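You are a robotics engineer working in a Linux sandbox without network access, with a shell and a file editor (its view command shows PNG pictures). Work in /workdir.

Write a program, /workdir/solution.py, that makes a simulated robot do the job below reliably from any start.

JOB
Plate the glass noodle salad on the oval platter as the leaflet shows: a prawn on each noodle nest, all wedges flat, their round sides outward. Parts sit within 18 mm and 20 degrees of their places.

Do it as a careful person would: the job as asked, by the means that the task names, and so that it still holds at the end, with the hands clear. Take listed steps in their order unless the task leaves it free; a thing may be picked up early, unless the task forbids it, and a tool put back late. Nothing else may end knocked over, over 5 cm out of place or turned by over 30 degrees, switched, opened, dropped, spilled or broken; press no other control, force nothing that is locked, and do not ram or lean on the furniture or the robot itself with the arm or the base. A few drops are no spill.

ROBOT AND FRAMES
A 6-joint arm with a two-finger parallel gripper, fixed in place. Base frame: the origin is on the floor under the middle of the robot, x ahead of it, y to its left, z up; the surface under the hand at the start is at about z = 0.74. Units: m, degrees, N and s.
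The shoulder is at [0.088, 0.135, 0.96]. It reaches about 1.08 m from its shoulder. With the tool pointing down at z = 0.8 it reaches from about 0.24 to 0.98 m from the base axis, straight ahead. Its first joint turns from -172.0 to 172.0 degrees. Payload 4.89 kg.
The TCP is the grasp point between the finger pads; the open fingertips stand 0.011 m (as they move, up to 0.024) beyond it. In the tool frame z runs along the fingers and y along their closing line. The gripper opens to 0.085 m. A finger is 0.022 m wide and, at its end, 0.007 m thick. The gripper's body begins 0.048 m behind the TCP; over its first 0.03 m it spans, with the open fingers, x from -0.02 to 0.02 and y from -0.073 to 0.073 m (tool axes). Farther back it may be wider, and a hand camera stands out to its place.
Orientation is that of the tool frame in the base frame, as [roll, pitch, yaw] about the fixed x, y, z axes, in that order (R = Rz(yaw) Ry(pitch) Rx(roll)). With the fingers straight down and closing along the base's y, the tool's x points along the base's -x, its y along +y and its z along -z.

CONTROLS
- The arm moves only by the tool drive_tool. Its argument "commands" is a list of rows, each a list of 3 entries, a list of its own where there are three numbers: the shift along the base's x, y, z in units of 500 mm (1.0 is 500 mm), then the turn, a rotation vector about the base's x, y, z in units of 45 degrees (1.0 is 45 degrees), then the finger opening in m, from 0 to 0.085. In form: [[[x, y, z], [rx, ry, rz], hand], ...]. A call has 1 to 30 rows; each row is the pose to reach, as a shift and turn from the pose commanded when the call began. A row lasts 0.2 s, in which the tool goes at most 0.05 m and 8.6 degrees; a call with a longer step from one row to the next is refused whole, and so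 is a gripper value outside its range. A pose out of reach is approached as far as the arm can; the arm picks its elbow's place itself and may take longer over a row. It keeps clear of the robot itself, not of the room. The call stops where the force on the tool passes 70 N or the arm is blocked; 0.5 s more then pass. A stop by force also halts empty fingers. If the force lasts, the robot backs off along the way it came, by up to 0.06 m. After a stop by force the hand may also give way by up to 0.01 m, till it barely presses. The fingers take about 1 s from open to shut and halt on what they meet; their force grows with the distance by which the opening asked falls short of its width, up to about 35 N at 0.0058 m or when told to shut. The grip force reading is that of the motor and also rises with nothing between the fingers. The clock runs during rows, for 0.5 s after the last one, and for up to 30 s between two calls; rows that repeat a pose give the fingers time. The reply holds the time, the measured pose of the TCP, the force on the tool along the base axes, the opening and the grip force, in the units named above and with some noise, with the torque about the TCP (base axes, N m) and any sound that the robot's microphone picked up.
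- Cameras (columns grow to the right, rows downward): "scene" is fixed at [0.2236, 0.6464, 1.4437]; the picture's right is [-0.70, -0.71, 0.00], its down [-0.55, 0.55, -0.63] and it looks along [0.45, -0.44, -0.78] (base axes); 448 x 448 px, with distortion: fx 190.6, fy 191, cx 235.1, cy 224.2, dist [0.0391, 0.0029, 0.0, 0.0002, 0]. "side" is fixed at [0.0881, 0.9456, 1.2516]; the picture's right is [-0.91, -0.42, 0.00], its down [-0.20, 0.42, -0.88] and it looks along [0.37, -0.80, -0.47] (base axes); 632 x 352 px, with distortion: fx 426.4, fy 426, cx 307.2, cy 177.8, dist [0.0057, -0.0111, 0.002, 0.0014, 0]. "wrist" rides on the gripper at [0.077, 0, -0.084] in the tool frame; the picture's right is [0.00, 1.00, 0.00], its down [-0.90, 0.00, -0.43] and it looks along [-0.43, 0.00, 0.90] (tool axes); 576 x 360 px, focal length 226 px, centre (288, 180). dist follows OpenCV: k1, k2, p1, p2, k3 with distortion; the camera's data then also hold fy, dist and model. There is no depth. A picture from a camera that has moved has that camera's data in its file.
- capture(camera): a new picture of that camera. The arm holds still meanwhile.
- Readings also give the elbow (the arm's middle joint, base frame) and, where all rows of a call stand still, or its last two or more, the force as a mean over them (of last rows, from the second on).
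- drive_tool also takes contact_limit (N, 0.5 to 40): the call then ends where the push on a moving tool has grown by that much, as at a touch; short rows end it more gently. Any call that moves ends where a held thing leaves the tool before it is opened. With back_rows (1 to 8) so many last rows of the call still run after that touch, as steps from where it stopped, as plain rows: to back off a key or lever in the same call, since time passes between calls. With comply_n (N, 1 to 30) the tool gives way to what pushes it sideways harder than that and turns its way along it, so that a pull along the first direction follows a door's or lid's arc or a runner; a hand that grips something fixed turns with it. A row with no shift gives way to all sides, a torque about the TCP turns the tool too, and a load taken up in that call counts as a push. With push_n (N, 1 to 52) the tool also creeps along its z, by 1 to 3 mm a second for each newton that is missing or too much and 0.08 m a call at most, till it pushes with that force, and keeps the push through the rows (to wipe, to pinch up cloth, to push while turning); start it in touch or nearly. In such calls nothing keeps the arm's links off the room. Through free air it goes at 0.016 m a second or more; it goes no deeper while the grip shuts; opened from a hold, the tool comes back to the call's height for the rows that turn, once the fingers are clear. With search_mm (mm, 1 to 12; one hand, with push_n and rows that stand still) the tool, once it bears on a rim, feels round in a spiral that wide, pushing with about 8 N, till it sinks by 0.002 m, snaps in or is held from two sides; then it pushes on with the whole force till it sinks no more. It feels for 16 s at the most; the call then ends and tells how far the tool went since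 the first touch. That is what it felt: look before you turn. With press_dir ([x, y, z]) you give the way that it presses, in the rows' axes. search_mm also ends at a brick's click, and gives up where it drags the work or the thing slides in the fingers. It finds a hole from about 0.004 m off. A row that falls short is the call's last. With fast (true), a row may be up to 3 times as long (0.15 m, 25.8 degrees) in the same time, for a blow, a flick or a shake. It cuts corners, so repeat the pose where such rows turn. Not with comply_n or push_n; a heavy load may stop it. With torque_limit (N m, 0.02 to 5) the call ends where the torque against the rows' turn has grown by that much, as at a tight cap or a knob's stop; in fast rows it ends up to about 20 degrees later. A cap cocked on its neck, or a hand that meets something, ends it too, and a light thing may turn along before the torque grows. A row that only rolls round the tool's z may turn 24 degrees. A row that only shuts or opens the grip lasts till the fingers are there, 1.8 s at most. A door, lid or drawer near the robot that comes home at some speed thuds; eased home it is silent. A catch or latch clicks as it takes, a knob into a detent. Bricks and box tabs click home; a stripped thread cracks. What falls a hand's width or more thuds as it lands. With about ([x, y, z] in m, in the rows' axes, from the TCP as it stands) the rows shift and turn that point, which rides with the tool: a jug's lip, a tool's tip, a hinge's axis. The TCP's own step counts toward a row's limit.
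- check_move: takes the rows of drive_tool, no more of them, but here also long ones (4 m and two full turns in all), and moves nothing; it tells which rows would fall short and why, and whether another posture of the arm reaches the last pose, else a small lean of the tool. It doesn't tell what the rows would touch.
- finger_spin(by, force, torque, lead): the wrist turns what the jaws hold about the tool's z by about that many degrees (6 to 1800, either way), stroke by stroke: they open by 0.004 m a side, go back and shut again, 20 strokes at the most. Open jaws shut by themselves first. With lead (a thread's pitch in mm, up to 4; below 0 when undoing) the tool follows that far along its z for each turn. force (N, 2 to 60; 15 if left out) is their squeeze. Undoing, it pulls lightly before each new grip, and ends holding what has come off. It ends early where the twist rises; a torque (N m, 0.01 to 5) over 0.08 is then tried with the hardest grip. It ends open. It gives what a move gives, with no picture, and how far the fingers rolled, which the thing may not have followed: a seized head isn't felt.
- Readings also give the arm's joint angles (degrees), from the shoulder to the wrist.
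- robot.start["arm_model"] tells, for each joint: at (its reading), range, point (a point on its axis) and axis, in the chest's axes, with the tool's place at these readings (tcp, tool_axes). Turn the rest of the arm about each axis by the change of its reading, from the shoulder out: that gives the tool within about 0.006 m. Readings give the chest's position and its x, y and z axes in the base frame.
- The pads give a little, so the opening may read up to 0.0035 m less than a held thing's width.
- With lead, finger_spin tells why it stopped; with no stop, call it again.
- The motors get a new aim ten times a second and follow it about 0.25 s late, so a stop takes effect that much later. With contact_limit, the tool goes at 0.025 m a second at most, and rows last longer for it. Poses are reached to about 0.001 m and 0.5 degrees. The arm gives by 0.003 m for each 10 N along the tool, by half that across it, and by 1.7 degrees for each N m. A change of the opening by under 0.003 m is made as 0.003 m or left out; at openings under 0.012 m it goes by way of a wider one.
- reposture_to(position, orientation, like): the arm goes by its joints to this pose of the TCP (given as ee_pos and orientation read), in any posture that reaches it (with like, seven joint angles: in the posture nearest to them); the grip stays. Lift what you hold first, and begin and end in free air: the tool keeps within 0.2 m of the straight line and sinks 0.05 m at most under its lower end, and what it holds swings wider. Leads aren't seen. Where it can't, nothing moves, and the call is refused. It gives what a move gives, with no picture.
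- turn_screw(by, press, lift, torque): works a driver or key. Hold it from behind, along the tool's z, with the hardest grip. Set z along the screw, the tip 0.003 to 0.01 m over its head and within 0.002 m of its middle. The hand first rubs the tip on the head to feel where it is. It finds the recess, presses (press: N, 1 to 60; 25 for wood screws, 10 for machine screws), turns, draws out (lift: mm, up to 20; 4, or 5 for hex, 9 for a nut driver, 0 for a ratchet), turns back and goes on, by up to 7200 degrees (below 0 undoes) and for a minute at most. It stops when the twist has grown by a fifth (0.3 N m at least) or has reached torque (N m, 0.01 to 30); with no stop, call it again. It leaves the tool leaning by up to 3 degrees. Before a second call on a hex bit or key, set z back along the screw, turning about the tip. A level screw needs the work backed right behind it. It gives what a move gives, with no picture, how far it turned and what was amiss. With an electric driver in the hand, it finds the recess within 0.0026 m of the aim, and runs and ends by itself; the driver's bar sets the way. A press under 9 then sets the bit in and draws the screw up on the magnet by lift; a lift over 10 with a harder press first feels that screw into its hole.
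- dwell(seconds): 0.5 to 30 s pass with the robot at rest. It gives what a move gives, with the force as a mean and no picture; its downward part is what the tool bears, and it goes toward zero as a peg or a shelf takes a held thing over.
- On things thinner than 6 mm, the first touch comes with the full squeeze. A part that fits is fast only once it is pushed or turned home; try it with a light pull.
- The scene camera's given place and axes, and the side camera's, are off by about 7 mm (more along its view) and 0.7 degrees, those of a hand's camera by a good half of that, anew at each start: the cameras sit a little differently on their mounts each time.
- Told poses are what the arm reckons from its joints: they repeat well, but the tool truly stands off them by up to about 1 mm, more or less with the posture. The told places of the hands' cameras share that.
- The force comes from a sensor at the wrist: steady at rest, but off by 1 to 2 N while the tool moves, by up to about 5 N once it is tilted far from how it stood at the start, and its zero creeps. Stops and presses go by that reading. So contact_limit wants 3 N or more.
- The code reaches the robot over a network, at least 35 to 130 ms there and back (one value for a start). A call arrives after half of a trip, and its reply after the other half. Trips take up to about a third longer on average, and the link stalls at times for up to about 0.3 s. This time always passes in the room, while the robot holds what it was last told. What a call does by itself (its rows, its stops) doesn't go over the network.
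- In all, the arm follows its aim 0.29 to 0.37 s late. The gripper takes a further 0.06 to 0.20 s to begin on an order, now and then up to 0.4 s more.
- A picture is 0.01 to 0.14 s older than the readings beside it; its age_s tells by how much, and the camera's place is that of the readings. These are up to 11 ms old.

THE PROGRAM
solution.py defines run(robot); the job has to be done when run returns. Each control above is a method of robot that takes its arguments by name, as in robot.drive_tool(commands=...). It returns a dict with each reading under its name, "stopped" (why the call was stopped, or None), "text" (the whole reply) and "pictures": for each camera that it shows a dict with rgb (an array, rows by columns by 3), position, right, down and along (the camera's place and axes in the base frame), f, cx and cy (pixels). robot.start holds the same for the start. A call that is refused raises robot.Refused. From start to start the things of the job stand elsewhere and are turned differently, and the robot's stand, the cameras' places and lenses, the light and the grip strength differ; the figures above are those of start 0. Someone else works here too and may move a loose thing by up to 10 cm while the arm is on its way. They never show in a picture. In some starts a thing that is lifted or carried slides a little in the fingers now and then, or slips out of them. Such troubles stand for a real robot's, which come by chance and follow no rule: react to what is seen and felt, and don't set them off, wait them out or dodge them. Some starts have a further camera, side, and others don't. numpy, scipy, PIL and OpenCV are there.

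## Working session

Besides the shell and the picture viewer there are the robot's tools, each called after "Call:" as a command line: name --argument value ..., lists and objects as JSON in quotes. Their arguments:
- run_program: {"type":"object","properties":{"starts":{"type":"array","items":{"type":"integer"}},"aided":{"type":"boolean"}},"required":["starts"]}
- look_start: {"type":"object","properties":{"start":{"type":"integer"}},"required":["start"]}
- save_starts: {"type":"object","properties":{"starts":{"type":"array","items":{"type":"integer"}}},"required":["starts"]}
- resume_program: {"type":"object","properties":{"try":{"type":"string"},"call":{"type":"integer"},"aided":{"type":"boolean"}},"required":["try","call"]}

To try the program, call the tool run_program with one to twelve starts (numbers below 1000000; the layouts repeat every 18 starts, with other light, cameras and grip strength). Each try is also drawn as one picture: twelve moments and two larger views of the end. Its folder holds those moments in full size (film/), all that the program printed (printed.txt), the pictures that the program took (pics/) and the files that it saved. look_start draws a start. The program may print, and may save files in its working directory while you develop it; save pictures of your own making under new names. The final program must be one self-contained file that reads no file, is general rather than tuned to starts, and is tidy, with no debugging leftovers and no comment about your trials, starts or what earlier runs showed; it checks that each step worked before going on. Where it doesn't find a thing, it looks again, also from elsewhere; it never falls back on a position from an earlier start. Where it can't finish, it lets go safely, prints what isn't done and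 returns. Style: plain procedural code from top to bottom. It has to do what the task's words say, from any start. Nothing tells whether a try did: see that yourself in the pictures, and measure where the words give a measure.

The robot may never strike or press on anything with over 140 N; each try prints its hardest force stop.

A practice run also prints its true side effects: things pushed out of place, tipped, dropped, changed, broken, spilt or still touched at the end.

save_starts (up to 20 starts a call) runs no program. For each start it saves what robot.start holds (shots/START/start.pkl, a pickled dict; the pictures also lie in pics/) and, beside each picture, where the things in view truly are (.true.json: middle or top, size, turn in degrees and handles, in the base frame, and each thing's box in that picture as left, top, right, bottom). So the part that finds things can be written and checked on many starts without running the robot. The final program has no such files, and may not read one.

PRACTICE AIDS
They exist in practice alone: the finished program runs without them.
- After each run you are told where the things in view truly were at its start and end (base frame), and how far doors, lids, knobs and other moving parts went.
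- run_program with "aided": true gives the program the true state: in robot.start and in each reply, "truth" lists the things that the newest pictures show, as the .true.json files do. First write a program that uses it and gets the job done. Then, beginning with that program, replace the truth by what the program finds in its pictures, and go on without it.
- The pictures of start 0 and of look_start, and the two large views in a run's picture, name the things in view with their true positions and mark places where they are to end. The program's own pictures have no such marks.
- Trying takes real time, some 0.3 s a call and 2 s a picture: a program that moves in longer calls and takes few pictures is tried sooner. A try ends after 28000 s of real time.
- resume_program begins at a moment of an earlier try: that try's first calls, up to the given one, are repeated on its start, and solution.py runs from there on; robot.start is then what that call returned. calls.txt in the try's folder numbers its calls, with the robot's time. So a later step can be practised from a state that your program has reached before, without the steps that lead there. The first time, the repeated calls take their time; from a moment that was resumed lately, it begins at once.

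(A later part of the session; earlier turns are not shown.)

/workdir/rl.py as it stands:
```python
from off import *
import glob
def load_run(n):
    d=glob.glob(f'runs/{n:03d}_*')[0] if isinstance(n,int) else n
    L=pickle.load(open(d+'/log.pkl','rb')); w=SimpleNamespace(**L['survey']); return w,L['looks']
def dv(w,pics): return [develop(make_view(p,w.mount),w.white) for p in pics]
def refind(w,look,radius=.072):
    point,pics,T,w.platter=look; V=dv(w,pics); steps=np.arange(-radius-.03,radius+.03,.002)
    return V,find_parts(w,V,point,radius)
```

Call:
run_program --starts '[19,20,22,23,25,28,29,31,32,33,34]' --aided true

```text
start 19: the program ran to its end; ended at 874 s after 573 calls; force stops 0; side effects: none; picture: runs/014_start19/film.png
truly, at the start (base frame, m): oval platter middle [0.36, 0.506, 0.751], turned -43.0 degrees; glass noodle nest middle [0.554, 0.39, 0.763], turned -47.0 degrees; prawn middle [0.294, 0.239, 0.747], turned 81.0 degrees; glass noodle nest middle [0.486, 0.305, 0.763], turned -148.0 degrees; prawn middle [0.511, 0.232, 0.757], turned -125.0 degrees; glass noodle nest middle [0.594, 0.079, 0.753], turned -139.0 degrees; prawn middle [0.734, 0.191, 0.747], turned 23.0 degrees; tomato wedge middle [0.148, 0.43, 0.746], turned -45.0 degrees; onion wedge middle [-0.007, 0.652, 0.756], turned -32.0 degrees; tomato wedge middle [0.092, 0.624, 0.756], turned -62.0 degrees; onion wedge middle [0.074, 0.675, 0.756], turned 45.0 degrees; tomato wedge middle [0.146, 0.678, 0.756], turned -28.0 degrees; onion wedge middle [0.078, 0.731, 0.756], turned -145.0 degrees; tomato wedge middle [-0.086, 0.754, 0.746], turned -60.0 degrees; onion wedge middle [0.049, 0.848, 0.746], turned 49.0 degrees; lime wedge middle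 [0.601, 0.198, 0.756], turned -62.0 degrees
truly, at the end (base frame, m): oval platter middle [0.36, 0.506, 0.751], turned -43.0 degrees; glass noodle nest middle [0.32, 0.546, 0.759], turned -45.0 degrees; prawn middle [0.404, 0.467, 0.779], turned 35.0 degrees; glass noodle nest middle [0.362, 0.506, 0.759], turned -116.0 degrees; prawn middle [0.365, 0.506, 0.779], turned -4.0 degrees; glass noodle nest middle [0.403, 0.468, 0.759], turned -137.0 degrees; prawn middle [0.322, 0.548, 0.779], turned -45.0 degrees; tomato wedge middle [0.267, 0.519, 0.752], turned 136.0 degrees; onion wedge middle [0.421, 0.532, 0.752], turned -44.0 degrees; tomato wedge middle [0.339, 0.445, 0.752], turned 136.0 degrees; onion wedge middle [0.343, 0.601, 0.752], turned -44.0 degrees; tomato wedge middle [0.302, 0.481, 0.752], turned 136.0 degrees; onion wedge middle [0.385, 0.567, 0.752], turned -44.0 degrees; tomato wedge middle [0.38, 0.412, 0.752], turned 136.0 degrees; onion wedge middle [0.456, 0.493, 0.752], turned -44.0 degrees; lime wedge middle [0.432, 0.409, 0.752], turned -134.0 degrees
The nest is not where it seemed to be.
. time 874.1 real 1044

start 20: the program ran to its end; ended at 936 s after 602 calls; force stops 0; side effects: none; picture: runs/014_start20/film.png
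truly, at the start (base frame, m): oval platter middle [0.515, 0.084, 0.751], turned -86.0 degrees; glass noodle nest middle [0.338, -0.145, 0.763], turned -146.0 degrees; prawn middle [0.574, -0.176, 0.757], turned 122.0 degrees; glass noodle nest middle [0.456, -0.196, 0.763], turned -64.0 degrees; prawn middle [0.524, -0.272, 0.757], turned 116.0 degrees; glass noodle nest middle [0.691, -0.312, 0.753], turned -162.0 degrees; prawn middle [0.657, -0.144, 0.752], turned 90.0 degrees; tomato wedge middle [0.332, 0.064, 0.746], turned 145.0 degrees; onion wedge middle [0.39, 0.461, 0.756], turned 35.0 degrees; tomato wedge middle [0.452, 0.33, 0.756], turned -107.0 degrees; onion wedge middle [0.441, 0.39, 0.756], turned 29.0 degrees; tomato wedge middle [0.537, 0.357, 0.756], turned 43.0 degrees; onion wedge middle [0.528, 0.42, 0.756], turned -107.0 degrees; tomato wedge middle [0.758, 0.439, 0.746], turned 116.0 degrees; onion wedge middle [0.6, 0.462, 0.756], turned -173.0 degrees; lime wedge middle [0.481, -0.345, 0.756], turned 113.0 degrees
truly, at the end (base frame, m): oval platter middle [0.515, 0.084, 0.751], turned -86.0 degrees; glass noodle nest middle [0.509, 0.133, 0.759], turned -148.0 degrees; prawn middle [0.518, 0.025, 0.779], turned -6.0 degrees; glass noodle nest middle [0.515, 0.082, 0.759], turned -102.0 degrees; prawn middle [0.516, 0.164, 0.765], turned -65.0 degrees; glass noodle nest middle [0.52, 0.025, 0.759], turned -157.0 degrees; prawn middle [0.511, 0.084, 0.779], turned -42.0 degrees; tomato wedge middle [0.453, 0.156, 0.752], turned 94.0 degrees; onion wedge middle [0.576, 0.01, 0.752], turned -85.0 degrees; tomato wedge middle [0.453, 0.106, 0.752], turned 94.0 degrees; onion wedge middle [0.565, 0.165, 0.752], turned -85.0 degrees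; tomato wedge middle [0.456, 0.054, 0.752], turned 94.0 degrees; onion wedge middle [0.572, 0.116, 0.752], turned -86.0 degrees; tomato wedge middle [0.464, 0.001, 0.752], turned 94.0 degrees; onion wedge middle [0.577, 0.064, 0.752], turned -86.0 degrees; lime wedge middle [0.546, -0.033, 0.752], turned -175.0 degrees
The nest is not where it seemed to be.
. time 936.3 real 1098

start 22: the program ran to its end; ended at 2638 s after 1692 calls; force stops 0; side effects: none; picture: runs/014_start22/film.png
truly, at the start (base frame, m): oval platter middle [0.413, 0.453, 0.751], turned -42.0 degrees; glass noodle nest middle [0.341, 0.256, 0.753], turned 8.0 degrees; prawn middle [0.499, 0.076, 0.747], turned 98.0 degrees; glass noodle nest middle [0.601, 0.288, 0.763], turned -35.0 degrees; prawn middle [0.633, 0.194, 0.757], turned -45.0 degrees; glass noodle nest middle [0.805, 0.267, 0.76], turned -143.0 degrees; prawn middle [0.645, 0.023, 0.747], turned -77.0 degrees; tomato wedge middle [0.278, 0.322, 0.746], turned -170.0 degrees; onion wedge middle [0.052, 0.618, 0.756], turned 35.0 degrees; tomato wedge middle [0.192, 0.588, 0.756], turned -62.0 degrees; onion wedge middle [0.129, 0.652, 0.756], turned -45.0 degrees; tomato wedge middle [0.246, 0.642, 0.756], turned -28.0 degrees; onion wedge middle [0.195, 0.672, 0.756], turned 54.0 degrees; tomato wedge middle [0.468, 0.626, 0.746], turned 116.0 degrees; onion wedge middle [0.418, 0.671, 0.746], turned -8.0 degrees; lime wedge middle [0.707, 0.163, 0.756], turned -62.0 degrees
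truly, at the end (base frame, m): oval platter middle [0.413, 0.453, 0.751], turned -42.0 degrees; glass noodle nest middle [0.372, 0.493, 0.759], turned 12.0 degrees; prawn middle [0.475, 0.396, 0.766], turned 33.0 degrees; glass noodle nest middle [0.45, 0.422, 0.771], turned -132.0 degrees; prawn middle [0.475, 0.401, 0.753], turned 33.0 degrees; glass noodle nest middle [0.414, 0.453, 0.759], turned -140.0 degrees; prawn middle [0.471, 0.397, 0.779], turned 32.0 degrees; tomato wedge middle [0.318, 0.463, 0.752], turned 138.0 degrees; onion wedge middle [0.509, 0.443, 0.752], turned -42.0 degrees; tomato wedge middle [0.353, 0.426, 0.752], turned 138.0 degrees; onion wedge middle [0.473, 0.48, 0.752], turned -41.0 degrees; tomato wedge middle [0.433, 0.36, 0.752], turned 138.0 degrees; onion wedge middle [0.434, 0.515, 0.752], turned -42.0 degrees; tomato wedge middle [0.392, 0.39, 0.752], turned 138.0 degrees; onion wedge middle [0.393, 0.547, 0.752], turned -42.0 degrees; lime wedge middle [0.516, 0.391, 0.752], turned -131.0 degrees
The nest did not get to its place.
The nest is not where it seemed to be.
Looking for another nest.
The nest is not where it seemed to be.
Looking for another nest.
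The nest is not where it seemed to be.
Looking for another nest.
The nest did not get to its place.
Looking for another nest.
The prawn did not get to its place.
The prawn did not get to its place.
The prawn did not get to its place.
The prawn did not get to its place.
Looking for another prawn.
Looking for another prawn.
The prawn is not where it seemed to be.
Looking for another prawn.
The prawn is not where it seemed to be.
The prawn is not where it seemed to be.
Looking for another prawn.
The prawn is not where it seemed to be.
Looking for another prawn.
Looking for another prawn.
The prawn is not where it seemed to be.
Looking for another prawn.
Looking for another prawn.
The prawn is not where it seemed to be.
Looking for another prawn.
Looking for another nest.
. time 2638.1 real 2881
Not done: the nest at (0.058, 0.0) on the platter.
Not done: the prawn at (0.058, 0.0) on the platter.
Not done: the prawn at (0.0, 0.0) on the platter.
Not done: the prawn at (-0.058, 0.0) on the platter.

start 23: the program ran to its end; ended at 927 s after 574 calls; force stops 0; side effects: none; picture: runs/014_start23/film.png
truly, at the start (base frame, m): oval platter middle [0.549, 0.031, 0.751], turned -88.0 degrees; glass noodle nest middle [0.361, -0.235, 0.763], turned -15.0 degrees; prawn middle [0.347, -0.385, 0.757], turned -122.0 degrees; glass noodle nest middle [0.49, -0.23, 0.763], turned -107.0 degrees; prawn middle [0.532, -0.316, 0.757], turned 3.0 degrees; glass noodle nest middle [0.623, -0.212, 0.763], turned 92.0 degrees; prawn middle [0.367, -0.105, 0.747], turned -39.0 degrees; tomato wedge middle [0.377, 0.106, 0.746], turned 92.0 degrees; onion wedge middle [0.359, 0.394, 0.756], turned -42.0 degrees; tomato wedge middle [0.452, 0.28,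 0.756], turned -107.0 degrees; onion wedge middle [0.452, 0.37, 0.756], turned -90.0 degrees; tomato wedge middle [0.528, 0.28, 0.756], turned -73.0 degrees; onion wedge middle [0.499, 0.351, 0.756], turned -172.0 degrees; tomato wedge middle [0.601, 0.312, 0.756], turned 10.0 degrees; onion wedge middle [0.629, 0.484, 0.746], turned -157.0 degrees; lime wedge middle [0.515, -0.385, 0.756], turned -107.0 degrees
truly, at the end (base frame, m): oval platter middle [0.549, 0.031, 0.751], turned -88.0 degrees; glass noodle nest middle [0.551, -0.029, 0.759], turned -14.0 degrees; prawn middle [0.548, 0.089, 0.779], turned -88.0 degrees; glass noodle nest middle [0.549, 0.029, 0.759], turned -149.0 degrees; prawn middle [0.548, 0.028, 0.779], turned -50.0 degrees; glass noodle nest middle [0.55, 0.089, 0.759], turned 94.0 degrees; prawn middle [0.552, -0.03, 0.779], turned -9.0 degrees; tomato wedge middle [0.489, 0.106, 0.752], turned 92.0 degrees; onion wedge middle [0.609, 0.006, 0.752], turned -88.0 degrees; tomato wedge middle [0.487, 0.055, 0.752], turned 92.0 degrees; onion wedge middle [0.607, 0.058, 0.752], turned -88.0 degrees; tomato wedge middle [0.489, 0.003, 0.752], turned 92.0 degrees; onion wedge middle [0.601, 0.111, 0.752], turned -88.0 degrees; tomato wedge middle [0.495, -0.049, 0.752], turned 92.0 degrees; onion wedge middle [0.607, -0.045, 0.752], turned -88.0 degrees; lime wedge middle [0.574, -0.087, 0.752], turned -178.0 degrees
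. time 926.8 real 1071

start 25: the program ran to its end; ended at 1059 s after 673 calls; force stops 0; side effects: none; picture: runs/014_start25/film.png
truly, at the start (base frame, m): oval platter middle [0.57, 0.126, 0.751], turned -94.0 degrees; glass noodle nest middle [0.656, -0.273, 0.763], turned -118.0 degrees; prawn middle [0.375, -0.031, 0.747], turned 98.0 degrees; glass noodle nest middle [0.54, -0.13, 0.763], turned -107.0 degrees; prawn middle [0.493, -0.215, 0.757], turned -67.0 degrees; glass noodle nest middle [0.664, -0.102, 0.763], turned 164.0 degrees; prawn middle [0.664, -0.352, 0.747], turned -82.0 degrees; tomato wedge middle [0.373, 0.442, 0.751], turned -77.0 degrees; onion wedge middle [0.432, 0.491, 0.756], turned 96.0 degrees; tomato wedge middle [0.513, 0.394, 0.756], turned -154.0 degrees; onion wedge middle [0.504, 0.465, 0.756], turned -88.0 degrees; tomato wedge middle [0.582, 0.377, 0.756], turned -71.0 degrees; onion wedge middle [0.58, 0.467, 0.756], turned -105.0 degrees; tomato wedge middle [0.382, 0.197, 0.746], turned -102.0 degrees; onion wedge middle [0.684, 0.448, 0.756], turned 122.0 degrees; lime wedge middle [0.565, -0.285, 0.756], turned -107.0 degrees
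truly, at the end (base frame, m): oval platter middle [0.57, 0.126, 0.751], turned -94.0 degrees; glass noodle nest middle [0.566, 0.069, 0.759], turned -120.0 degrees; prawn middle [0.564, 0.07, 0.779], turned -15.0 degrees; glass noodle nest middle [0.57, 0.128, 0.759], turned -65.0 degrees; prawn middle [0.574, 0.128, 0.779], turned -55.0 degrees; glass noodle nest middle [0.575, 0.185, 0.759], turned 160.0 degrees; prawn middle [0.578, 0.186, 0.779], turned -96.0 degrees; tomato wedge middle [0.51, 0.054, 0.752], turned 87.0 degrees; onion wedge middle [0.621, 0.048, 0.752], turned -94.0 degrees; tomato wedge middle [0.51, 0.106, 0.752], turned 86.0 degrees; onion wedge middle [0.628, 0.097, 0.752], turned -93.0 degrees; tomato wedge middle [0.512, 0.158, 0.752], turned 86.0 degrees; onion wedge middle [0.632, 0.15, 0.752], turned -93.0 degrees; tomato wedge middle [0.52, 0.21, 0.752], turned 87.0 degrees; onion wedge middle [0.631, 0.202, 0.752], turned -94.0 degrees; lime wedge middle [0.584, 0.007, 0.752], turned 176.0 degrees
The tomato did not come up.
. time 1058.9 real 1226

start 28: the program ran to its end; ended at 930 s after 603 calls; force stops 0; side effects: none; picture: runs/014_start28/film.png
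truly, at the start (base frame, m): oval platter middle [0.356, 0.611, 0.751], turned -50.0 degrees; glass noodle nest middle [0.547, 0.175, 0.763], turned -98.0 degrees; prawn middle [0.658, 0.196, 0.747], turned -117.0 degrees; glass noodle nest middle [0.509, 0.396, 0.763], turned -62.0 degrees; prawn middle [0.562, 0.336, 0.757], turned -45.0 degrees; glass noodle nest middle [0.351, 0.358, 0.753], turned -140.0 degrees; prawn middle [0.627, 0.452, 0.757], turned 111.0 degrees; tomato wedge middle [0.017, 0.957, 0.746], turned 26.0 degrees; onion wedge middle [-0.012, 0.684, 0.754], turned 9.0 degrees; tomato wedge middle [0.121, 0.73, 0.756], turned -62.0 degrees; onion wedge middle [0.058, 0.793, 0.756], turned -45.0 degrees; tomato wedge middle [0.175, 0.783, 0.756], turned -28.0 degrees; onion wedge middle [0.101, 0.819, 0.756], turned 48.0 degrees; tomato wedge middle [-0.089, 0.805, 0.746], turned 60.0 degrees; onion wedge middle [0.106, 0.992, 0.746], turned -79.0 degrees; lime wedge middle [0.636, 0.304, 0.756], turned -62.0 degrees
truly, at the end (base frame, m): oval platter middle [0.356, 0.611, 0.751], turned -50.0 degrees; glass noodle nest middle [0.394, 0.566, 0.759], turned -102.0 degrees; prawn middle [0.321, 0.654, 0.779], turned -51.0 degrees; glass noodle nest middle [0.357, 0.61, 0.759], turned -22.0 degrees; prawn middle [0.355, 0.611, 0.779], turned -12.0 degrees; glass noodle nest middle [0.321, 0.655, 0.759], turned -145.0 degrees; prawn middle [0.393, 0.566, 0.779], turned 29.0 degrees; tomato wedge middle [0.364, 0.514, 0.752], turned 131.0 degrees; onion wedge middle [0.419, 0.628, 0.752], turned -50.0 degrees; tomato wedge middle [0.263, 0.632, 0.752], turned 131.0 degrees; onion wedge middle [0.385, 0.669, 0.752], turned -50.0 degrees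; tomato wedge middle [0.294, 0.591, 0.752], turned 130.0 degrees; onion wedge middle [0.349, 0.706, 0.752], turned -50.0 degrees; tomato wedge middle [0.327, 0.551, 0.752], turned 130.0 degrees; onion wedge middle [0.449, 0.588, 0.752], turned -49.0 degrees; lime wedge middle [0.451, 0.535, 0.752], turned -139.0 degrees
The onion did not come up.
. time 929.7 real 1091

start 29: the program ran to its end; ended at 889 s after 559 calls; force stops 0; side effects: none; picture: runs/014_start29/film.png
truly, at the start (base frame, m): oval platter middle [0.407, 0.532, 0.751], turned -43.0 degrees; glass noodle nest middle [0.507, 0.149, 0.758], turned 144.0 degrees; prawn middle [0.776, 0.214, 0.747], turned -79.0 degrees; glass noodle nest middle [0.583, 0.309, 0.763], turned -36.0 degrees; prawn middle [0.633, 0.265, 0.757], turned -45.0 degrees; glass noodle nest middle [0.697, 0.396, 0.763], turned 67.0 degrees; prawn middle [0.678, 0.18, 0.757], turned 62.0 degrees; tomato wedge middle [0.488, 0.692, 0.746], turned -49.0 degrees; onion wedge middle [0.056, 0.7, 0.756], turned -92.0 degrees; tomato wedge middle [0.192, 0.659, 0.756], turned -62.0 degrees; onion wedge middle [0.129, 0.723, 0.756], turned -45.0 degrees; tomato wedge middle [0.246, 0.713, 0.756], turned -28.0 degrees; onion wedge middle [0.182, 0.776, 0.756], turned -62.0 degrees; tomato wedge middle [0.106, 0.887, 0.746], turned 166.0 degrees; onion wedge middle [0.41, 0.928, 0.746], turned 21.0 degrees; lime wedge middle [0.623, 0.207, 0.756], turned 130.0 degrees
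truly, at the end (base frame, m): oval platter middle [0.407, 0.532, 0.751], turned -43.0 degrees; glass noodle nest middle [0.449, 0.491, 0.759], turned 103.0 degrees; prawn middle [0.365, 0.572, 0.779], turned -45.0 degrees; glass noodle nest middle [0.365, 0.571, 0.759], turned -34.0 degrees; prawn middle [0.45, 0.491, 0.779], turned 36.0 degrees; glass noodle nest middle [0.408, 0.532, 0.759], turned 54.0 degrees; prawn middle [0.407, 0.531, 0.779], turned -2.0 degrees; tomato wedge middle [0.387, 0.469, 0.752], turned 138.0 degrees; onion wedge middle [0.502, 0.52, 0.752], turned -43.0 degrees; tomato wedge middle [0.313, 0.543, 0.752], turned 137.0 degrees; onion wedge middle [0.428, 0.594, 0.752], turned -43.0 degrees; tomato wedge middle [0.35, 0.504, 0.752], turned 137.0 degrees; onion wedge middle [0.388, 0.625, 0.752], turned -43.0 degrees; tomato wedge middle [0.427, 0.438, 0.752], turned 137.0 degrees; onion wedge middle [0.471, 0.559, 0.752], turned -43.0 degrees; lime wedge middle [0.51, 0.467, 0.752], turned -133.0 degrees
. time 889.0 real 1026

start 31: the program ran to its end; ended at 1028 s after 700 calls; force stops 0; side effects: none; picture: runs/014_start31/film.png
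truly, at the start (base frame, m): oval platter middle [0.509, 0.117, 0.751], turned -89.0 degrees; glass noodle nest middle [0.546, -0.245, 0.763], turned 53.0 degrees; prawn middle [0.265, -0.008, 0.747], turned 149.0 degrees; glass noodle nest middle [0.457, -0.125, 0.763], turned -32.0 degrees; prawn middle [0.435, -0.21, 0.757], turned -90.0 degrees; glass noodle nest middle [0.606, -0.351, 0.753], turned -43.0 degrees; prawn middle [0.504, -0.359, 0.747], turned -58.0 degrees; tomato wedge middle [0.32, 0.285, 0.746], turned -63.0 degrees; onion wedge middle [0.298, 0.507, 0.756], turned 86.0 degrees; tomato wedge middle [0.395, 0.394, 0.756], turned -99.0 degrees; onion wedge middle [0.402, 0.47, 0.756], turned -90.0 degrees; tomato wedge middle [0.478, 0.38, 0.756], turned -73.0 degrees; onion wedge middle [0.478, 0.47, 0.756], turned -107.0 degrees; tomato wedge middle [0.329, 0.167, 0.746], turned -41.0 degrees; onion wedge middle [0.259, 0.385, 0.746], turned 0.0 degrees; lime wedge middle [0.465, -0.285, 0.756], turned -107.0 degrees
truly, at the end (base frame, m): oval platter middle [0.509, 0.117, 0.751], turned -89.0 degrees; glass noodle nest middle [0.508, 0.115, 0.759], turned 8.0 degrees; prawn middle [0.511, 0.057, 0.779], turned -10.0 degrees; glass noodle nest middle [0.507, 0.173, 0.759], turned -30.0 degrees; prawn middle [0.507, 0.114, 0.779], turned -50.0 degrees; glass noodle nest middle [0.51, 0.058, 0.759], turned -43.0 degrees; prawn middle [0.51, 0.172, 0.779], turned -89.0 degrees; tomato wedge middle [0.447, 0.139, 0.752], turned 91.0 degrees; onion wedge middle [0.567, 0.037, 0.752], turned -89.0 degrees; tomato wedge middle [0.455, 0.035, 0.752], turned 91.0 degrees; onion wedge middle [0.568, 0.144, 0.752], turned -89.0 degrees; tomato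 wedge middle [0.449, 0.087, 0.752], turned 91.0 degrees; onion wedge middle [0.563, 0.197, 0.752], turned -89.0 degrees; tomato wedge middle [0.451, 0.192, 0.752], turned 91.0 degrees; onion wedge middle [0.57, 0.091, 0.752], turned -89.0 degrees; lime wedge middle [0.535, -0.003, 0.752], turned -179.0 degrees
The prawn is not where it seemed to be.
Looking for another prawn.
Looking for another prawn.
Looking for another prawn.
. time 1028.2 real 1203
Not done: the prawn at (-0.058, 0.0) on the platter.

start 32: the program ran to its end; ended at 901 s after 564 calls; force stops 0; side effects: none; picture: runs/014_start32/film.png
truly, at the start (base frame, m): oval platter middle [0.494, 0.439, 0.751], turned 135.0 degrees; glass noodle nest middle [0.524, 0.148, 0.759], turned -21.0 degrees; prawn middle [0.381, 0.269, 0.747], turned -7.0 degrees; glass noodle nest middle [0.638, 0.261, 0.763], turned -109.0 degrees; prawn middle [0.709, 0.201, 0.757], turned -45.0 degrees; glass noodle nest middle [0.882, 0.278, 0.759], turned -97.0 degrees; prawn middle [0.823, 0.091, 0.747], turned -50.0 degrees; tomato wedge middle [0.122, 0.743, 0.746], turned -167.0 degrees; onion wedge middle [0.121, 0.582, 0.756], turned 120.0 degrees; tomato wedge middle [0.241, 0.603, 0.756], turned 64.0 degrees; onion wedge middle [0.206, 0.65, 0.756], turned -49.0 degrees; tomato wedge middle [0.304, 0.648, 0.756], turned -62.0 degrees; onion wedge middle [0.263, 0.699, 0.756], turned -66.0 degrees; tomato wedge middle [0.19, 0.822, 0.746], turned 29.0 degrees; onion wedge middle [0.538, 0.668, 0.746], turned 46.0 degrees; lime wedge middle [0.784, 0.17, 0.756], turned -62.0 degrees
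truly, at the end (base frame, m): oval platter middle [0.494, 0.439, 0.751], turned 135.0 degrees; glass noodle nest middle [0.497, 0.437, 0.759], turned 23.0 degrees; prawn middle [0.537, 0.399, 0.779], turned 34.0 degrees; glass noodle nest middle [0.454, 0.48, 0.759], turned -110.0 degrees; prawn middle [0.496, 0.439, 0.779], turned -6.0 degrees; glass noodle nest middle [0.536, 0.4, 0.759], turned -83.0 degrees; prawn middle [0.455, 0.481, 0.779], turned -48.0 degrees; tomato wedge middle [0.471, 0.38, 0.752], turned 135.0 degrees; onion wedge middle [0.591, 0.423, 0.752], turned -46.0 degrees; tomato wedge middle [0.435, 0.415, 0.752], turned 135.0 degrees; onion wedge middle [0.557, 0.463, 0.752], turned -45.0 degrees; tomato wedge middle [0.401, 0.455, 0.752], turned 135.0 degrees; onion wedge middle [0.52, 0.5, 0.752], turned -45.0 degrees; tomato wedge middle [0.512, 0.344, 0.752], turned 135.0 degrees; onion wedge middle [0.48, 0.535, 0.752], turned -46.0 degrees; lime wedge middle [0.564, 0.34, 0.752], turned -135.0 degrees
. time 900.8 real 1046

start 33: the program ran to its end; ended at 925 s after 594 calls; force stops 0; side effects: none; picture: runs/014_start33/film.png
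truly, at the start (base frame, m): oval platter middle [0.593, 0.071, 0.751], turned 5.0 degrees; glass noodle nest middle [0.418, -0.125, 0.759], turned 167.0 degrees; prawn middle [0.516, -0.279, 0.757], turned 157.0 degrees; glass noodle nest middle [0.59, -0.13, 0.763], turned -107.0 degrees; prawn middle [0.57, -0.204, 0.757], turned 56.0 degrees; glass noodle nest middle [0.755, -0.332, 0.759], turned 178.0 degrees; prawn middle [0.42, -0.207, 0.752], turned 164.0 degrees; tomato wedge middle [0.508, 0.264, 0.746], turned -37.0 degrees; onion wedge middle [0.47, 0.507, 0.756], turned 23.0 degrees; tomato wedge middle [0.552, 0.38, 0.756], turned -107.0 degrees; onion wedge middle [0.552, 0.47, 0.756], turned -90.0 degrees; tomato wedge middle [0.628, 0.38, 0.756], turned -73.0 degrees; onion wedge middle [0.628, 0.47, 0.756], turned -107.0 degrees; tomato wedge middle [0.678, 0.237, 0.746], turned 124.0 degrees; onion wedge middle [0.77, 0.563, 0.746], turned 70.0 degrees; lime wedge middle [0.615, -0.285, 0.756], turned -107.0 degrees
truly, at the end (base frame, m): oval platter middle [0.593, 0.071, 0.751], turned 5.0 degrees; glass noodle nest middle [0.593, 0.071, 0.759], turned 171.0 degrees; prawn middle [0.651, 0.074, 0.779], turned -176.0 degrees; glass noodle nest middle [0.652, 0.075, 0.759], turned -102.0 degrees; prawn middle [0.531, 0.065, 0.779], turned -96.0 degrees; glass noodle nest middle [0.533, 0.067, 0.759], turned -176.0 degrees; prawn middle [0.594, 0.071, 0.779], turned -136.0 degrees; tomato wedge middle [0.613, 0.133, 0.752], turned 4.0 degrees; onion wedge middle [0.568, 0.009, 0.752], turned -176.0 degrees; tomato wedge middle [0.561, 0.129, 0.752], turned 4.0 degrees; onion wedge middle [0.622, 0.013, 0.752], turned -176.0 degrees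; tomato wedge middle [0.51, 0.121, 0.752], turned 4.0 degrees; onion wedge middle [0.674, 0.021, 0.752], turned -176.0 degrees; tomato wedge middle [0.665, 0.133, 0.752], turned 4.0 degrees; onion wedge middle [0.517, 0.01, 0.752], turned -176.0 degrees; lime wedge middle [0.476, 0.039, 0.752], turned 94.0 degrees
The prawn did not come up.
. time 924.5 real 1095

start 34: the program ran to its end; ended at 981 s after 630 calls; force stops 0; side effects: none; picture: runs/014_start34/film.png
truly, at the start (base frame, m): oval platter middle [0.431, 0.137, 0.751], turned 149.0 degrees; glass noodle nest middle [0.291, -0.331, 0.76], turned -16.0 degrees; prawn middle [0.396, -0.337, 0.751], turned 101.0 degrees; glass noodle nest middle [0.44, -0.13, 0.763], turned -107.0 degrees; prawn middle [0.461, -0.195, 0.757], turned 177.0 degrees; glass noodle nest middle [0.569, -0.364, 0.753], turned 111.0 degrees; prawn middle [0.477, -0.377, 0.747], turned 120.0 degrees; tomato wedge middle [0.51, 0.593, 0.746], turned 144.0 degrees; onion wedge middle [0.299, 0.453, 0.756], turned -30.0 degrees; tomato wedge middle [0.402, 0.38, 0.756], turned -107.0 degrees; onion wedge middle [0.402, 0.47, 0.756], turned -90.0 degrees; tomato wedge middle [0.478, 0.38, 0.756], turned -73.0 degrees; onion wedge middle [0.453, 0.468, 0.756], turned -59.0 degrees; tomato wedge middle [0.403, 0.556, 0.746], turned -8.0 degrees; onion wedge middle [0.562, 0.375, 0.756], turned 78.0 degrees; lime wedge middle [0.454, -0.269, 0.756], turned 25.0 degrees
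truly, at the end (base frame, m): oval platter middle [0.431, 0.137, 0.751], turned 149.0 degrees; glass noodle nest middle [0.432, 0.137, 0.759], turned -19.0 degrees; prawn middle [0.432, 0.139, 0.779], turned 9.0 degrees; glass noodle nest middle [0.382, 0.167, 0.759], turned -107.0 degrees; prawn middle [0.483, 0.108, 0.779], turned 49.0 degrees; glass noodle nest middle [0.482, 0.107, 0.759], turned 109.0 degrees; prawn middle [0.383, 0.167, 0.779], turned -30.0 degrees; tomato wedge middle [0.469, 0.05, 0.752], turned 149.0 degrees; onion wedge middle [0.527, 0.145, 0.752], turned -31.0 degrees; tomato wedge middle [0.335, 0.13, 0.752], turned 149.0 degrees; onion wedge middle [0.486, 0.175, 0.752], turned -31.0 degrees; tomato wedge middle [0.378, 0.099, 0.752], turned 149.0 degrees; onion wedge middle [0.44, 0.202, 0.752], turned -31.0 degrees; tomato wedge middle [0.423, 0.073, 0.752], turned 149.0 degrees; onion wedge middle [0.394, 0.226, 0.752], turned -31.0 degrees; lime wedge middle [0.545, 0.097, 0.752], turned -121.0 degrees
The nest did not come up.
. time 981.2 real 1123
```

```bash
cd /workdir
sed -n 6,75p runs/014_start20/trace.txt | grep -v "^. grip\|^. platter" | cut -c1-330
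```

```text
. step ('nest', -0.058, 0.0, 0) 1 67.9
. look0 nest[338, -144, 762] y2 t21 s1.51 err[0, 1, -1],0,t0
. plan nest cost 4.7 width 0.0520 entry 0.0650 snug False lean 15 rel [0.0084, 0.0, 0.0153] goal [0.5098, 0.1421, 0.7594] 
. down None [0.5021, -0.5561, -0.3069] [0.6, -0.3, 1.6]
. held nest None f1.1 true [-0.2, -0.8, -0.9] y-148 t0
. held nest None f2.2 true [0.1, -0.7, -0.5] y-146 t21
. placed [-0.5888, -1.0879, 0.6754] None [0.3, 0.3, 1.7] 0.6
. look1 nest[506, 142, 759] y0 t0 s1.67 err[-2, 1, 0],0,t0
. step ('nest', 0.0, 0.0, 0) 1 131.2
. look2 nest[410, -244, 763] y0 t0 s1.95 err[0, 1, 0],0,t0
The nest is not where it seemed to be.
. look3 nest[409, -244, 763] y0 t0 s2.21 err[-1, 1, 0],0,t0 | prawn[524, -271, 757] y117 t0 s1.69 err[0, 1, 0],1,t0 | prawn[573, -174, 757] y123 t0 s1.47 err[-1, 2, 0],1,t0 | lime[481, -344, 756] y113 t0 s1.68 err[0, 1, 0],0,t0 | bowl[396, -335, 762] y0 t0 s2.13
. step ('nest', 0.0, 0.0, 0) 2 140.2
. look4 nest[410, -246, 763] y0 t0 s1.94 err[0, -1, 0],0,t0
. plan nest cost 1.7 width 0.0520 entry 0.0650 snug False lean 0 rel [-0.0, 0.0, 0.0126] goal [0.5143, 0.0842, 0.7594] 
. down None [-0.2761, 0.2083, 0.18] [0.1, 0.0, 0.9]
. held nest None f1.7 true [-0.4, -0.7, -0.3] y-62 t0
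. held nest None f0.6 true [-1.1, -0.4, -0.2] y-62 t0
. placed [0.1928, -0.4491, -0.3] None [0.2, 0.0, 0.7] 1.2
. look5 nest[513, 83, 759] y0 t0 s1.82 err[-2, 0, 0],0,t0 | nest[508, 143, 759] y0 t0 s1.89 err[0, 2, 0],0,t0
. step ('nest', 0.058, 0.0, 0) 1 178.3
. look6 nest[690, -311, 753] y0 t0 s1.79 err[-1, 1, 0],0,t0
. plan nest cost 1.7 width 0.0518 entry 0.0648 snug False lean 0 rel [-0.0, 0.0, 0.0127] goal [0.5188, 0.0264, 0.7594] 
. down None [0.1529, -0.609, 0.4457] [-0.1, 0.1, 1.0]
. held nest None f1.3 true [-0.7, -0.2, -0.8] y-162 t0
. held nest None f1.7 true [-1.6, -0.6, -0.5] y-161 t1
. placed [0.4014, -0.3232, 0.1] None [-0.3, 0.1, 0.3] 1.7
. look7 nest[518, 25, 759] y0 t0 s1.72 err[-2, 0, 0],0,t0 | nest[515, 85, 759] y0 t0 s1.90 err[0, 2, 0],0,t0 | lime[449, 67, 755] y4 t90 s0.74
. step ('prawn', 0.058, 0.0, 80) 1 218.0
. look8 prawn[574, -175, 757] y121 t0 s1.81 err[0, 1, 0],-1,t0
. plan prawn cost 2.5 width 0.0396 entry 0.0526 snug False lean 0 rel [-0.0012, 0.0004, 0.0178] goal [0.5175, 0.0246, 0.7789] 
. down None [0.1596, -0.0679, -0.0241] [0.3, -0.5, 1.0]
. held prawn None f0.9 true [-0.4, -1.2, -0.3] y-0 t0
. held prawn None f1.0 true [0.6, -0.1, -1.2] y-0 t1
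. placed [0.406, -0.2896, 0.0533] None [0.3, 0.0, 1.3] 1.1
. look9 prawn[517, 25, 779] y-4 t0 s1.79 err[-1, 0, 0],2,t0 | nest[511, 85, 759] y0 t0 s1.58 err[-4, 2, 0],0,t0
. step ('prawn', 0.0, 0.0, 40) 1 286.2
. look10 prawn[657, -144, 752] y86 t22 s1.39 err[0, 0, 0],-4,t22
. plan prawn cost 3.7 width 0.0377 entry 0.0507 snug False lean 22 rel [-0.0027, 0.004, 0.0179] goal [0.5115, 0.0848, 0.7789] 
. down None [0.0019, 0.7372, 0.0258] [0.8, 0.7, 1.0]
. held prawn None f1.0 true [-0.3, -2.2, -0.2] y4 t22
. held prawn None f1.5 true [-0.8, -0.9, -0.6] y3 t1
. placed [0.6304, 0.0268, -0.5253] None [-0.3, 0.4, 1.5] 1.4
. look11 prawn[509, 85, 779] y-43 t0 s1.70 err[-2, 0, 0],0,t0 | nest[506, 140, 759] y0 t0 s1.95 err[-2, -1, 0],0,t0 | prawn[517, 24, 779] y-4 t0 s1.83 err[-1, -1, 0],2,t0
. step ('prawn', -0.058, 0.0, 0) 1 330.2
. look12 prawn[524, -272, 757] y116 t0 s1.84 err[0, 0, 0],0,t0
. plan prawn cost 2.1 width 0.0398 entry 0.0528 snug False lean 0 rel [-0.0005, 0.0006, 0.0178] goal [0.5061, 0.1417, 0.7789] 
. down None [0.0414, 0.4763, 0.1846] [0.0, 0.1, 1.2]
```

View /workdir/runs/014_start20/film.png

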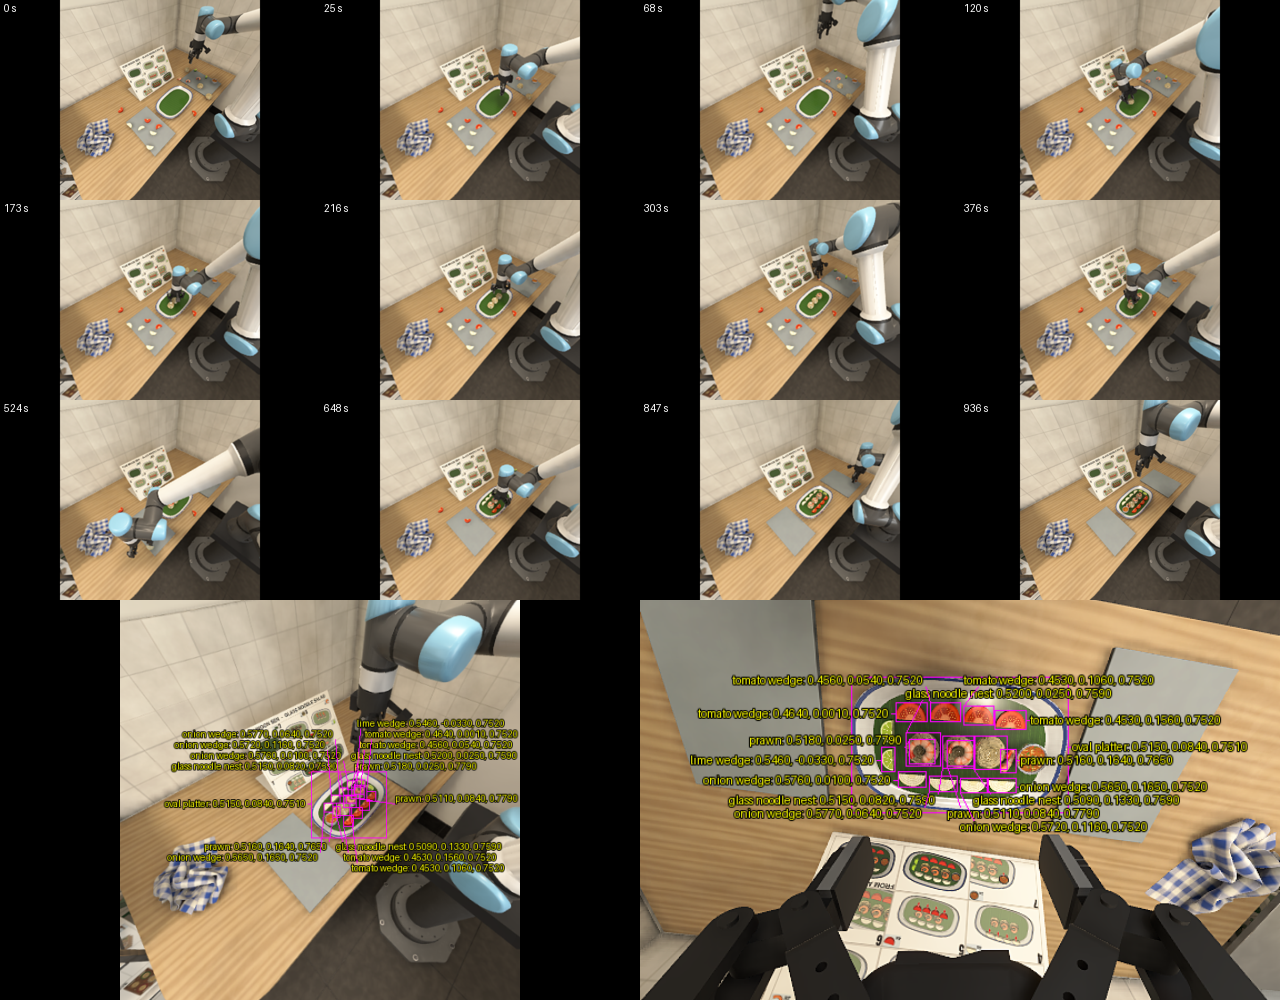

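```bash
cd /workdir && grep -n "prawn\[5[01]., 1[3-7]\|prawn', -0.058" runs/014_start20/trace.txt | cut -c1-420; sed -n 76,84p runs/014_start20/trace.txt | cut -c1-300; tail -42 runs/014_start20/trace.txt | cut -c1-420 | head -24; cat t23.py
```

```text
70:. step ('prawn', -0.058, 0.0, 0) 1 330.2
83:. look13 prawn[506, 142, 779] y-86 t0 s1.81 err[-1, 1, 0],0,t0 | prawn[510, 85, 779] y-41 t0 s1.62 err[-1, 0, 0],2,t0 | nest[516, 83, 759] y0 t0 s1.38 err[1, 0, 0],0,t0 | onion[496, 62, 752] y139 t0 s0.78
95:. look15 onion[564, 165, 752] y-86 t0 s1.39 err[-1, 0, 0],-1,t0 | prawn[505, 141, 779] y-87 t0 s1.71 err[-2, 0, 0],-1,t0
107:. look17 onion[571, 115, 752] y-86 t0 s1.40 err[-1, -1, 0],-0,t0 | onion[564, 164, 752] y-88 t0 s1.43 err[-1, -1, 0],-3,t0 | prawn[509, 84, 779] y-46 t0 s1.74 err[-2, -1, 0],-3,t0 | prawn[505, 140, 779] y-85 t0 s1.63 err[-2, -1, 0],1,t0
154:. look25 tomato[452, 105, 752] y95 t0 s1.45 err[-1, -1, 0],1,t0 | tomato[451, 156, 752] y94 t0 s1.04 err[-2, 0, 0],0,t0 | prawn[510, 86, 779] y-36 t0 s1.66 err[-1, 1, 0],7,t0 | prawn[506, 142, 779] y-86 t0 s1.64 err[-1, 1, 0],0,t0
218:. look37 onion[564, 165, 752] y-85 t0 s1.38 err[-1, 0, 0],-0,t0 | prawn[508, 159, 779] y-157 t0 s0.79 err[-8, -5, 14],-92,t64 | bowl[504, 200, 758] y0 t0 s1.65 | nest[508, 131, 759] y0 t0 s1.65 err[-1, -2, 0],0,t0 | onion[572, 116, 752] y-85 t0 s1.47 err[0, 0, 0],1,t0 | lime[476, 152, 752] y49 t0 s0.78 | tomato[452, 155, 752] y95 t0 s1.55 err[-1, -1, 0],1,t0
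228:. end ('prawn', -0.058, 0.0, 0) [-57.9  -4.2] 0 0 1.81 1
. grip 0.039 0.0391 [0.0]
. grip 0.0386 0.0388 [0.5]
. grip 0.0382 0.0388 [0.4]
. held prawn None f0.5 true [0.1, -0.8, -0.2] y-1 t0
. held prawn None f0.6 true [0.7, -1.1, -0.2] y-0 t0
. platter [0.5957, 0.7418, 0.0] 0.2215 53
. placed [-0.1518, -0.23, 0.3533] None [0.2, 0.1, 0.8] 0.6
. look13 prawn[506, 142, 779] y-86 t0 s1.81 err[-1, 1, 0],0,t0 | prawn[510, 85, 779] y-41 t0 s1.62 err[-1, 0, 0],2,t0 | nest[516, 83, 759] y0 t0 s1.38 err[1, 0, 0],0,t0 | onion[496, 62, 752] y139 t0 s0.78
. step ('onion', -0.078, 0.056, 0) 1 387.4
. platter [-0.6266, -0.4958, 0.0] 0.2402 41
. placed [-0.0767, 0.4876, 0.2] None [-0.8, -0.7, 0.6] 1.5
. look33 lime[499, -35, 752] y-174 t0 s1.30 | lime[545, -33, 752] y-177 t0 s1.71 err[-1, 0, 0],-2,t0 | tomato[463, 1, 752] y94 t0 s1.67 err[-1, 0, 0],0,t0 | nest[520, 22, 759] y0 t0 s0.95 err[0, -3, 0],0,t0 | prawn[516, 26, 779] y40 t0 s1.29 err[-2, 1, 0],46,t0
. step ('bowl', -0.115, 0.0, 0) 1 828.0
. look34 bowl[395, -333, 772] y0 t7 s1.82
. plan bowl cost 1.3 width 0.0500 entry 0.0630 snug False lean 7 rel [-0.0, 0.0, 0.016] goal [0.5054, 0.1989, 0.7584] 
. down None [-0.1313, 0.7268, 0.3184] [-0.6, -0.5, 0.5]
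. grip 0.047 0.0496 [4.1]
. grip 0.0466 0.0496 [3.7]
. grip 0.0462 0.0496 [4.0]
. grip 0.0458 0.0496 [4.0]
. grip 0.0454 0.0496 [20.2]
. held bowl None f20.4 []
. held bowl None f20.5 []
. platter [0.9668, -0.8334, 0.0] 0.0658 68
. short stopped in row 11: the force on the tool changed by as much as was asked; the commanded pose now lies on the row's line, as far along as the tool got [0.5052, 0.1996, 0.786] [-0.6, 0.0, 0.5] 0.0496 20.6 893.5 [0.0002, -0.0007, -0.0113] [8.3, 21.3, 0.0, 125.6, 147.1, 90.1, 138.9] []
. placed [-0.1713, 0.7234, 11.3176] stopped in row 11: the force on the tool changed by as much as was asked; the commanded pose now lies on the row's line, as far along as the tool got [-0.6, 0.0, 0.5] 20.6
. look35 bowl[504, 201, 758] y0 t0 s1.75 | onion[564, 166, 752] y-85 t0 s1.39 err[-1, 1, 0],-0,t0 | tomato[452, 157, 752] y95 t0 s1.37 err[-1, 1, 0],1,t0
. look36 tomato[452, 156, 752] y95 t0 s1.47 err[-1, 0, 0],1,t0 | bowl[506, 201, 758] y0 t0 s1.63 | nest[506, 133, 759] y0 t0 s1.47 err[-3, 0, 0],0,t0 | tomato[452, 106, 752] y95 t0 s1.31 err[-1, 0, 0],1,t0 | prawn[510, 84, 779] y-37 t0 s1.58 err[-1, 0, 0],5,t0
. look37 onion[564, 165, 752] y-85 t0 s1.38 err[-1, 0, 0],-0,t0 | prawn[508, 159, 779] y-157 t0 s0.79 err[-8, -5, 14],-92,t64 | bowl[504, 200, 758] y0 t0 s1.65 | nest[508, 131, 759] y0 t0 s1.65 err[-1, -2, 0],0,t0 | onion[572, 116, 752] y-85 t0 s1.47 err[0, 0, 0],1,t0 | lime[476, 152, 752] y49 t0 s0.78 | tomato[452, 155, 752] y95 t0 s1.55 err[-1, -1, 0],1,t0
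. look38 prawn[510, 84, 779] y-40 t0 s1.68 err[-1, 0, 0],2,t0 | tomato[452, 105, 752] y94 t0 s1.33 err[-1, -1, 0],0,t0 | tomato[457, 52, 752] y95 t0 s1.52 err[1, -2, 0],1,t0 | lime[434, 62, 755] y92 t90 s0.87 | nest[509, 133, 759] y0 t0 s1.67 err[0, 0, 0],0,t0 | prawn[518, 25, 779] y-7 t0 s1.64 err[0, 0, 0],-1,t0 | tomato[451, 156, 752] y95 t0 s1.34 err[-2, 0, 0],1,t0
. look39 onion[576, 64, 752] y-85 t0 s1.43 err[-1, 0, 0],1,t0 | onion[571, 115, 752] y-85 t0 s1.18 err[-1, -1, 0],1,t0 | lime[587, 97, 752] y-126 t0 s0.70 | prawn[510, 84, 779] y-38 t0 s1.69 err[-1, 0, 0],4,t0 | nest[508, 134, 759] y0 t0 s1.49 err[-1, 1, 0],0,t0 | lime[588, 32, 752] y-40 t0 s0.78 | prawn[518, 24, 779] y-7 t0 s1.59 err[0, -1, 0],-1,t0
. look40 tomato[463, -1, 752] y96 t0 s1.32 err[-1, -2, 0],2,t0 | lime[501, -35, 752] y-172 t0 s1.47 | prawn[517, 25, 779] y-3 t0 s1.65 err[-1, 0, 0],3,t0 | lime[545, -33, 752] y-176 t0 s1.46 err[-1, 0, 0],-1,t0 | tomato[455, 54, 752] y95 t0 s1.46 err[-1, 0, 0],1,t0 | nest[515, 77, 759] y0 t0 s1.03 err[0, -5, 0],0,t0
. look41 onion[575, 10, 752] y-85 t0 s1.24 err[-1, 0, 0],-0,t0 | lime[545, -33, 752] y-174 t0 s1.55 err[-1, 0, 0],1,t0 | prawn[517, 25, 779] y-2 t0 s1.68 err[-1, 0, 0],4,t0 | lime[500, -35, 752] y-173 t0 s1.59 | onion[575, 64, 752] y-85 t0 s1.45 err[-2, 0, 0],1,t0 | nest[513, 81, 759] y0 t0 s1.06 err[-2, -1, 0],0,t0
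# crops of looks: python t23.py dir i,j,k [size]
from rl import *
w,L=load_run('runs/'+sys.argv[1]); ims=[]; size=float(sys.argv[3]) if len(sys.argv)>3 else .1
for i in map(int,sys.argv[2].split(',')):
    V,F=refind(w,L[i]); P=L[i][0]; f=min(F,key=lambda f:apart(f.p,P)) if F else None
    for v in V:
        im=crop(v,P,f and (OUTLINE[f.kind,tilt_of(f.R)>45],f),size,220); cv2.putText(im,f'{i} '+(f'{f.kind} t{tilt_of(f.R):.0f} s{f.sure:.2f}' if f else ''),(3,14),0,.45,(255,255,255)); ims.append(im)
cv2.imwrite('pics/a.png',mont(ims,6))
```

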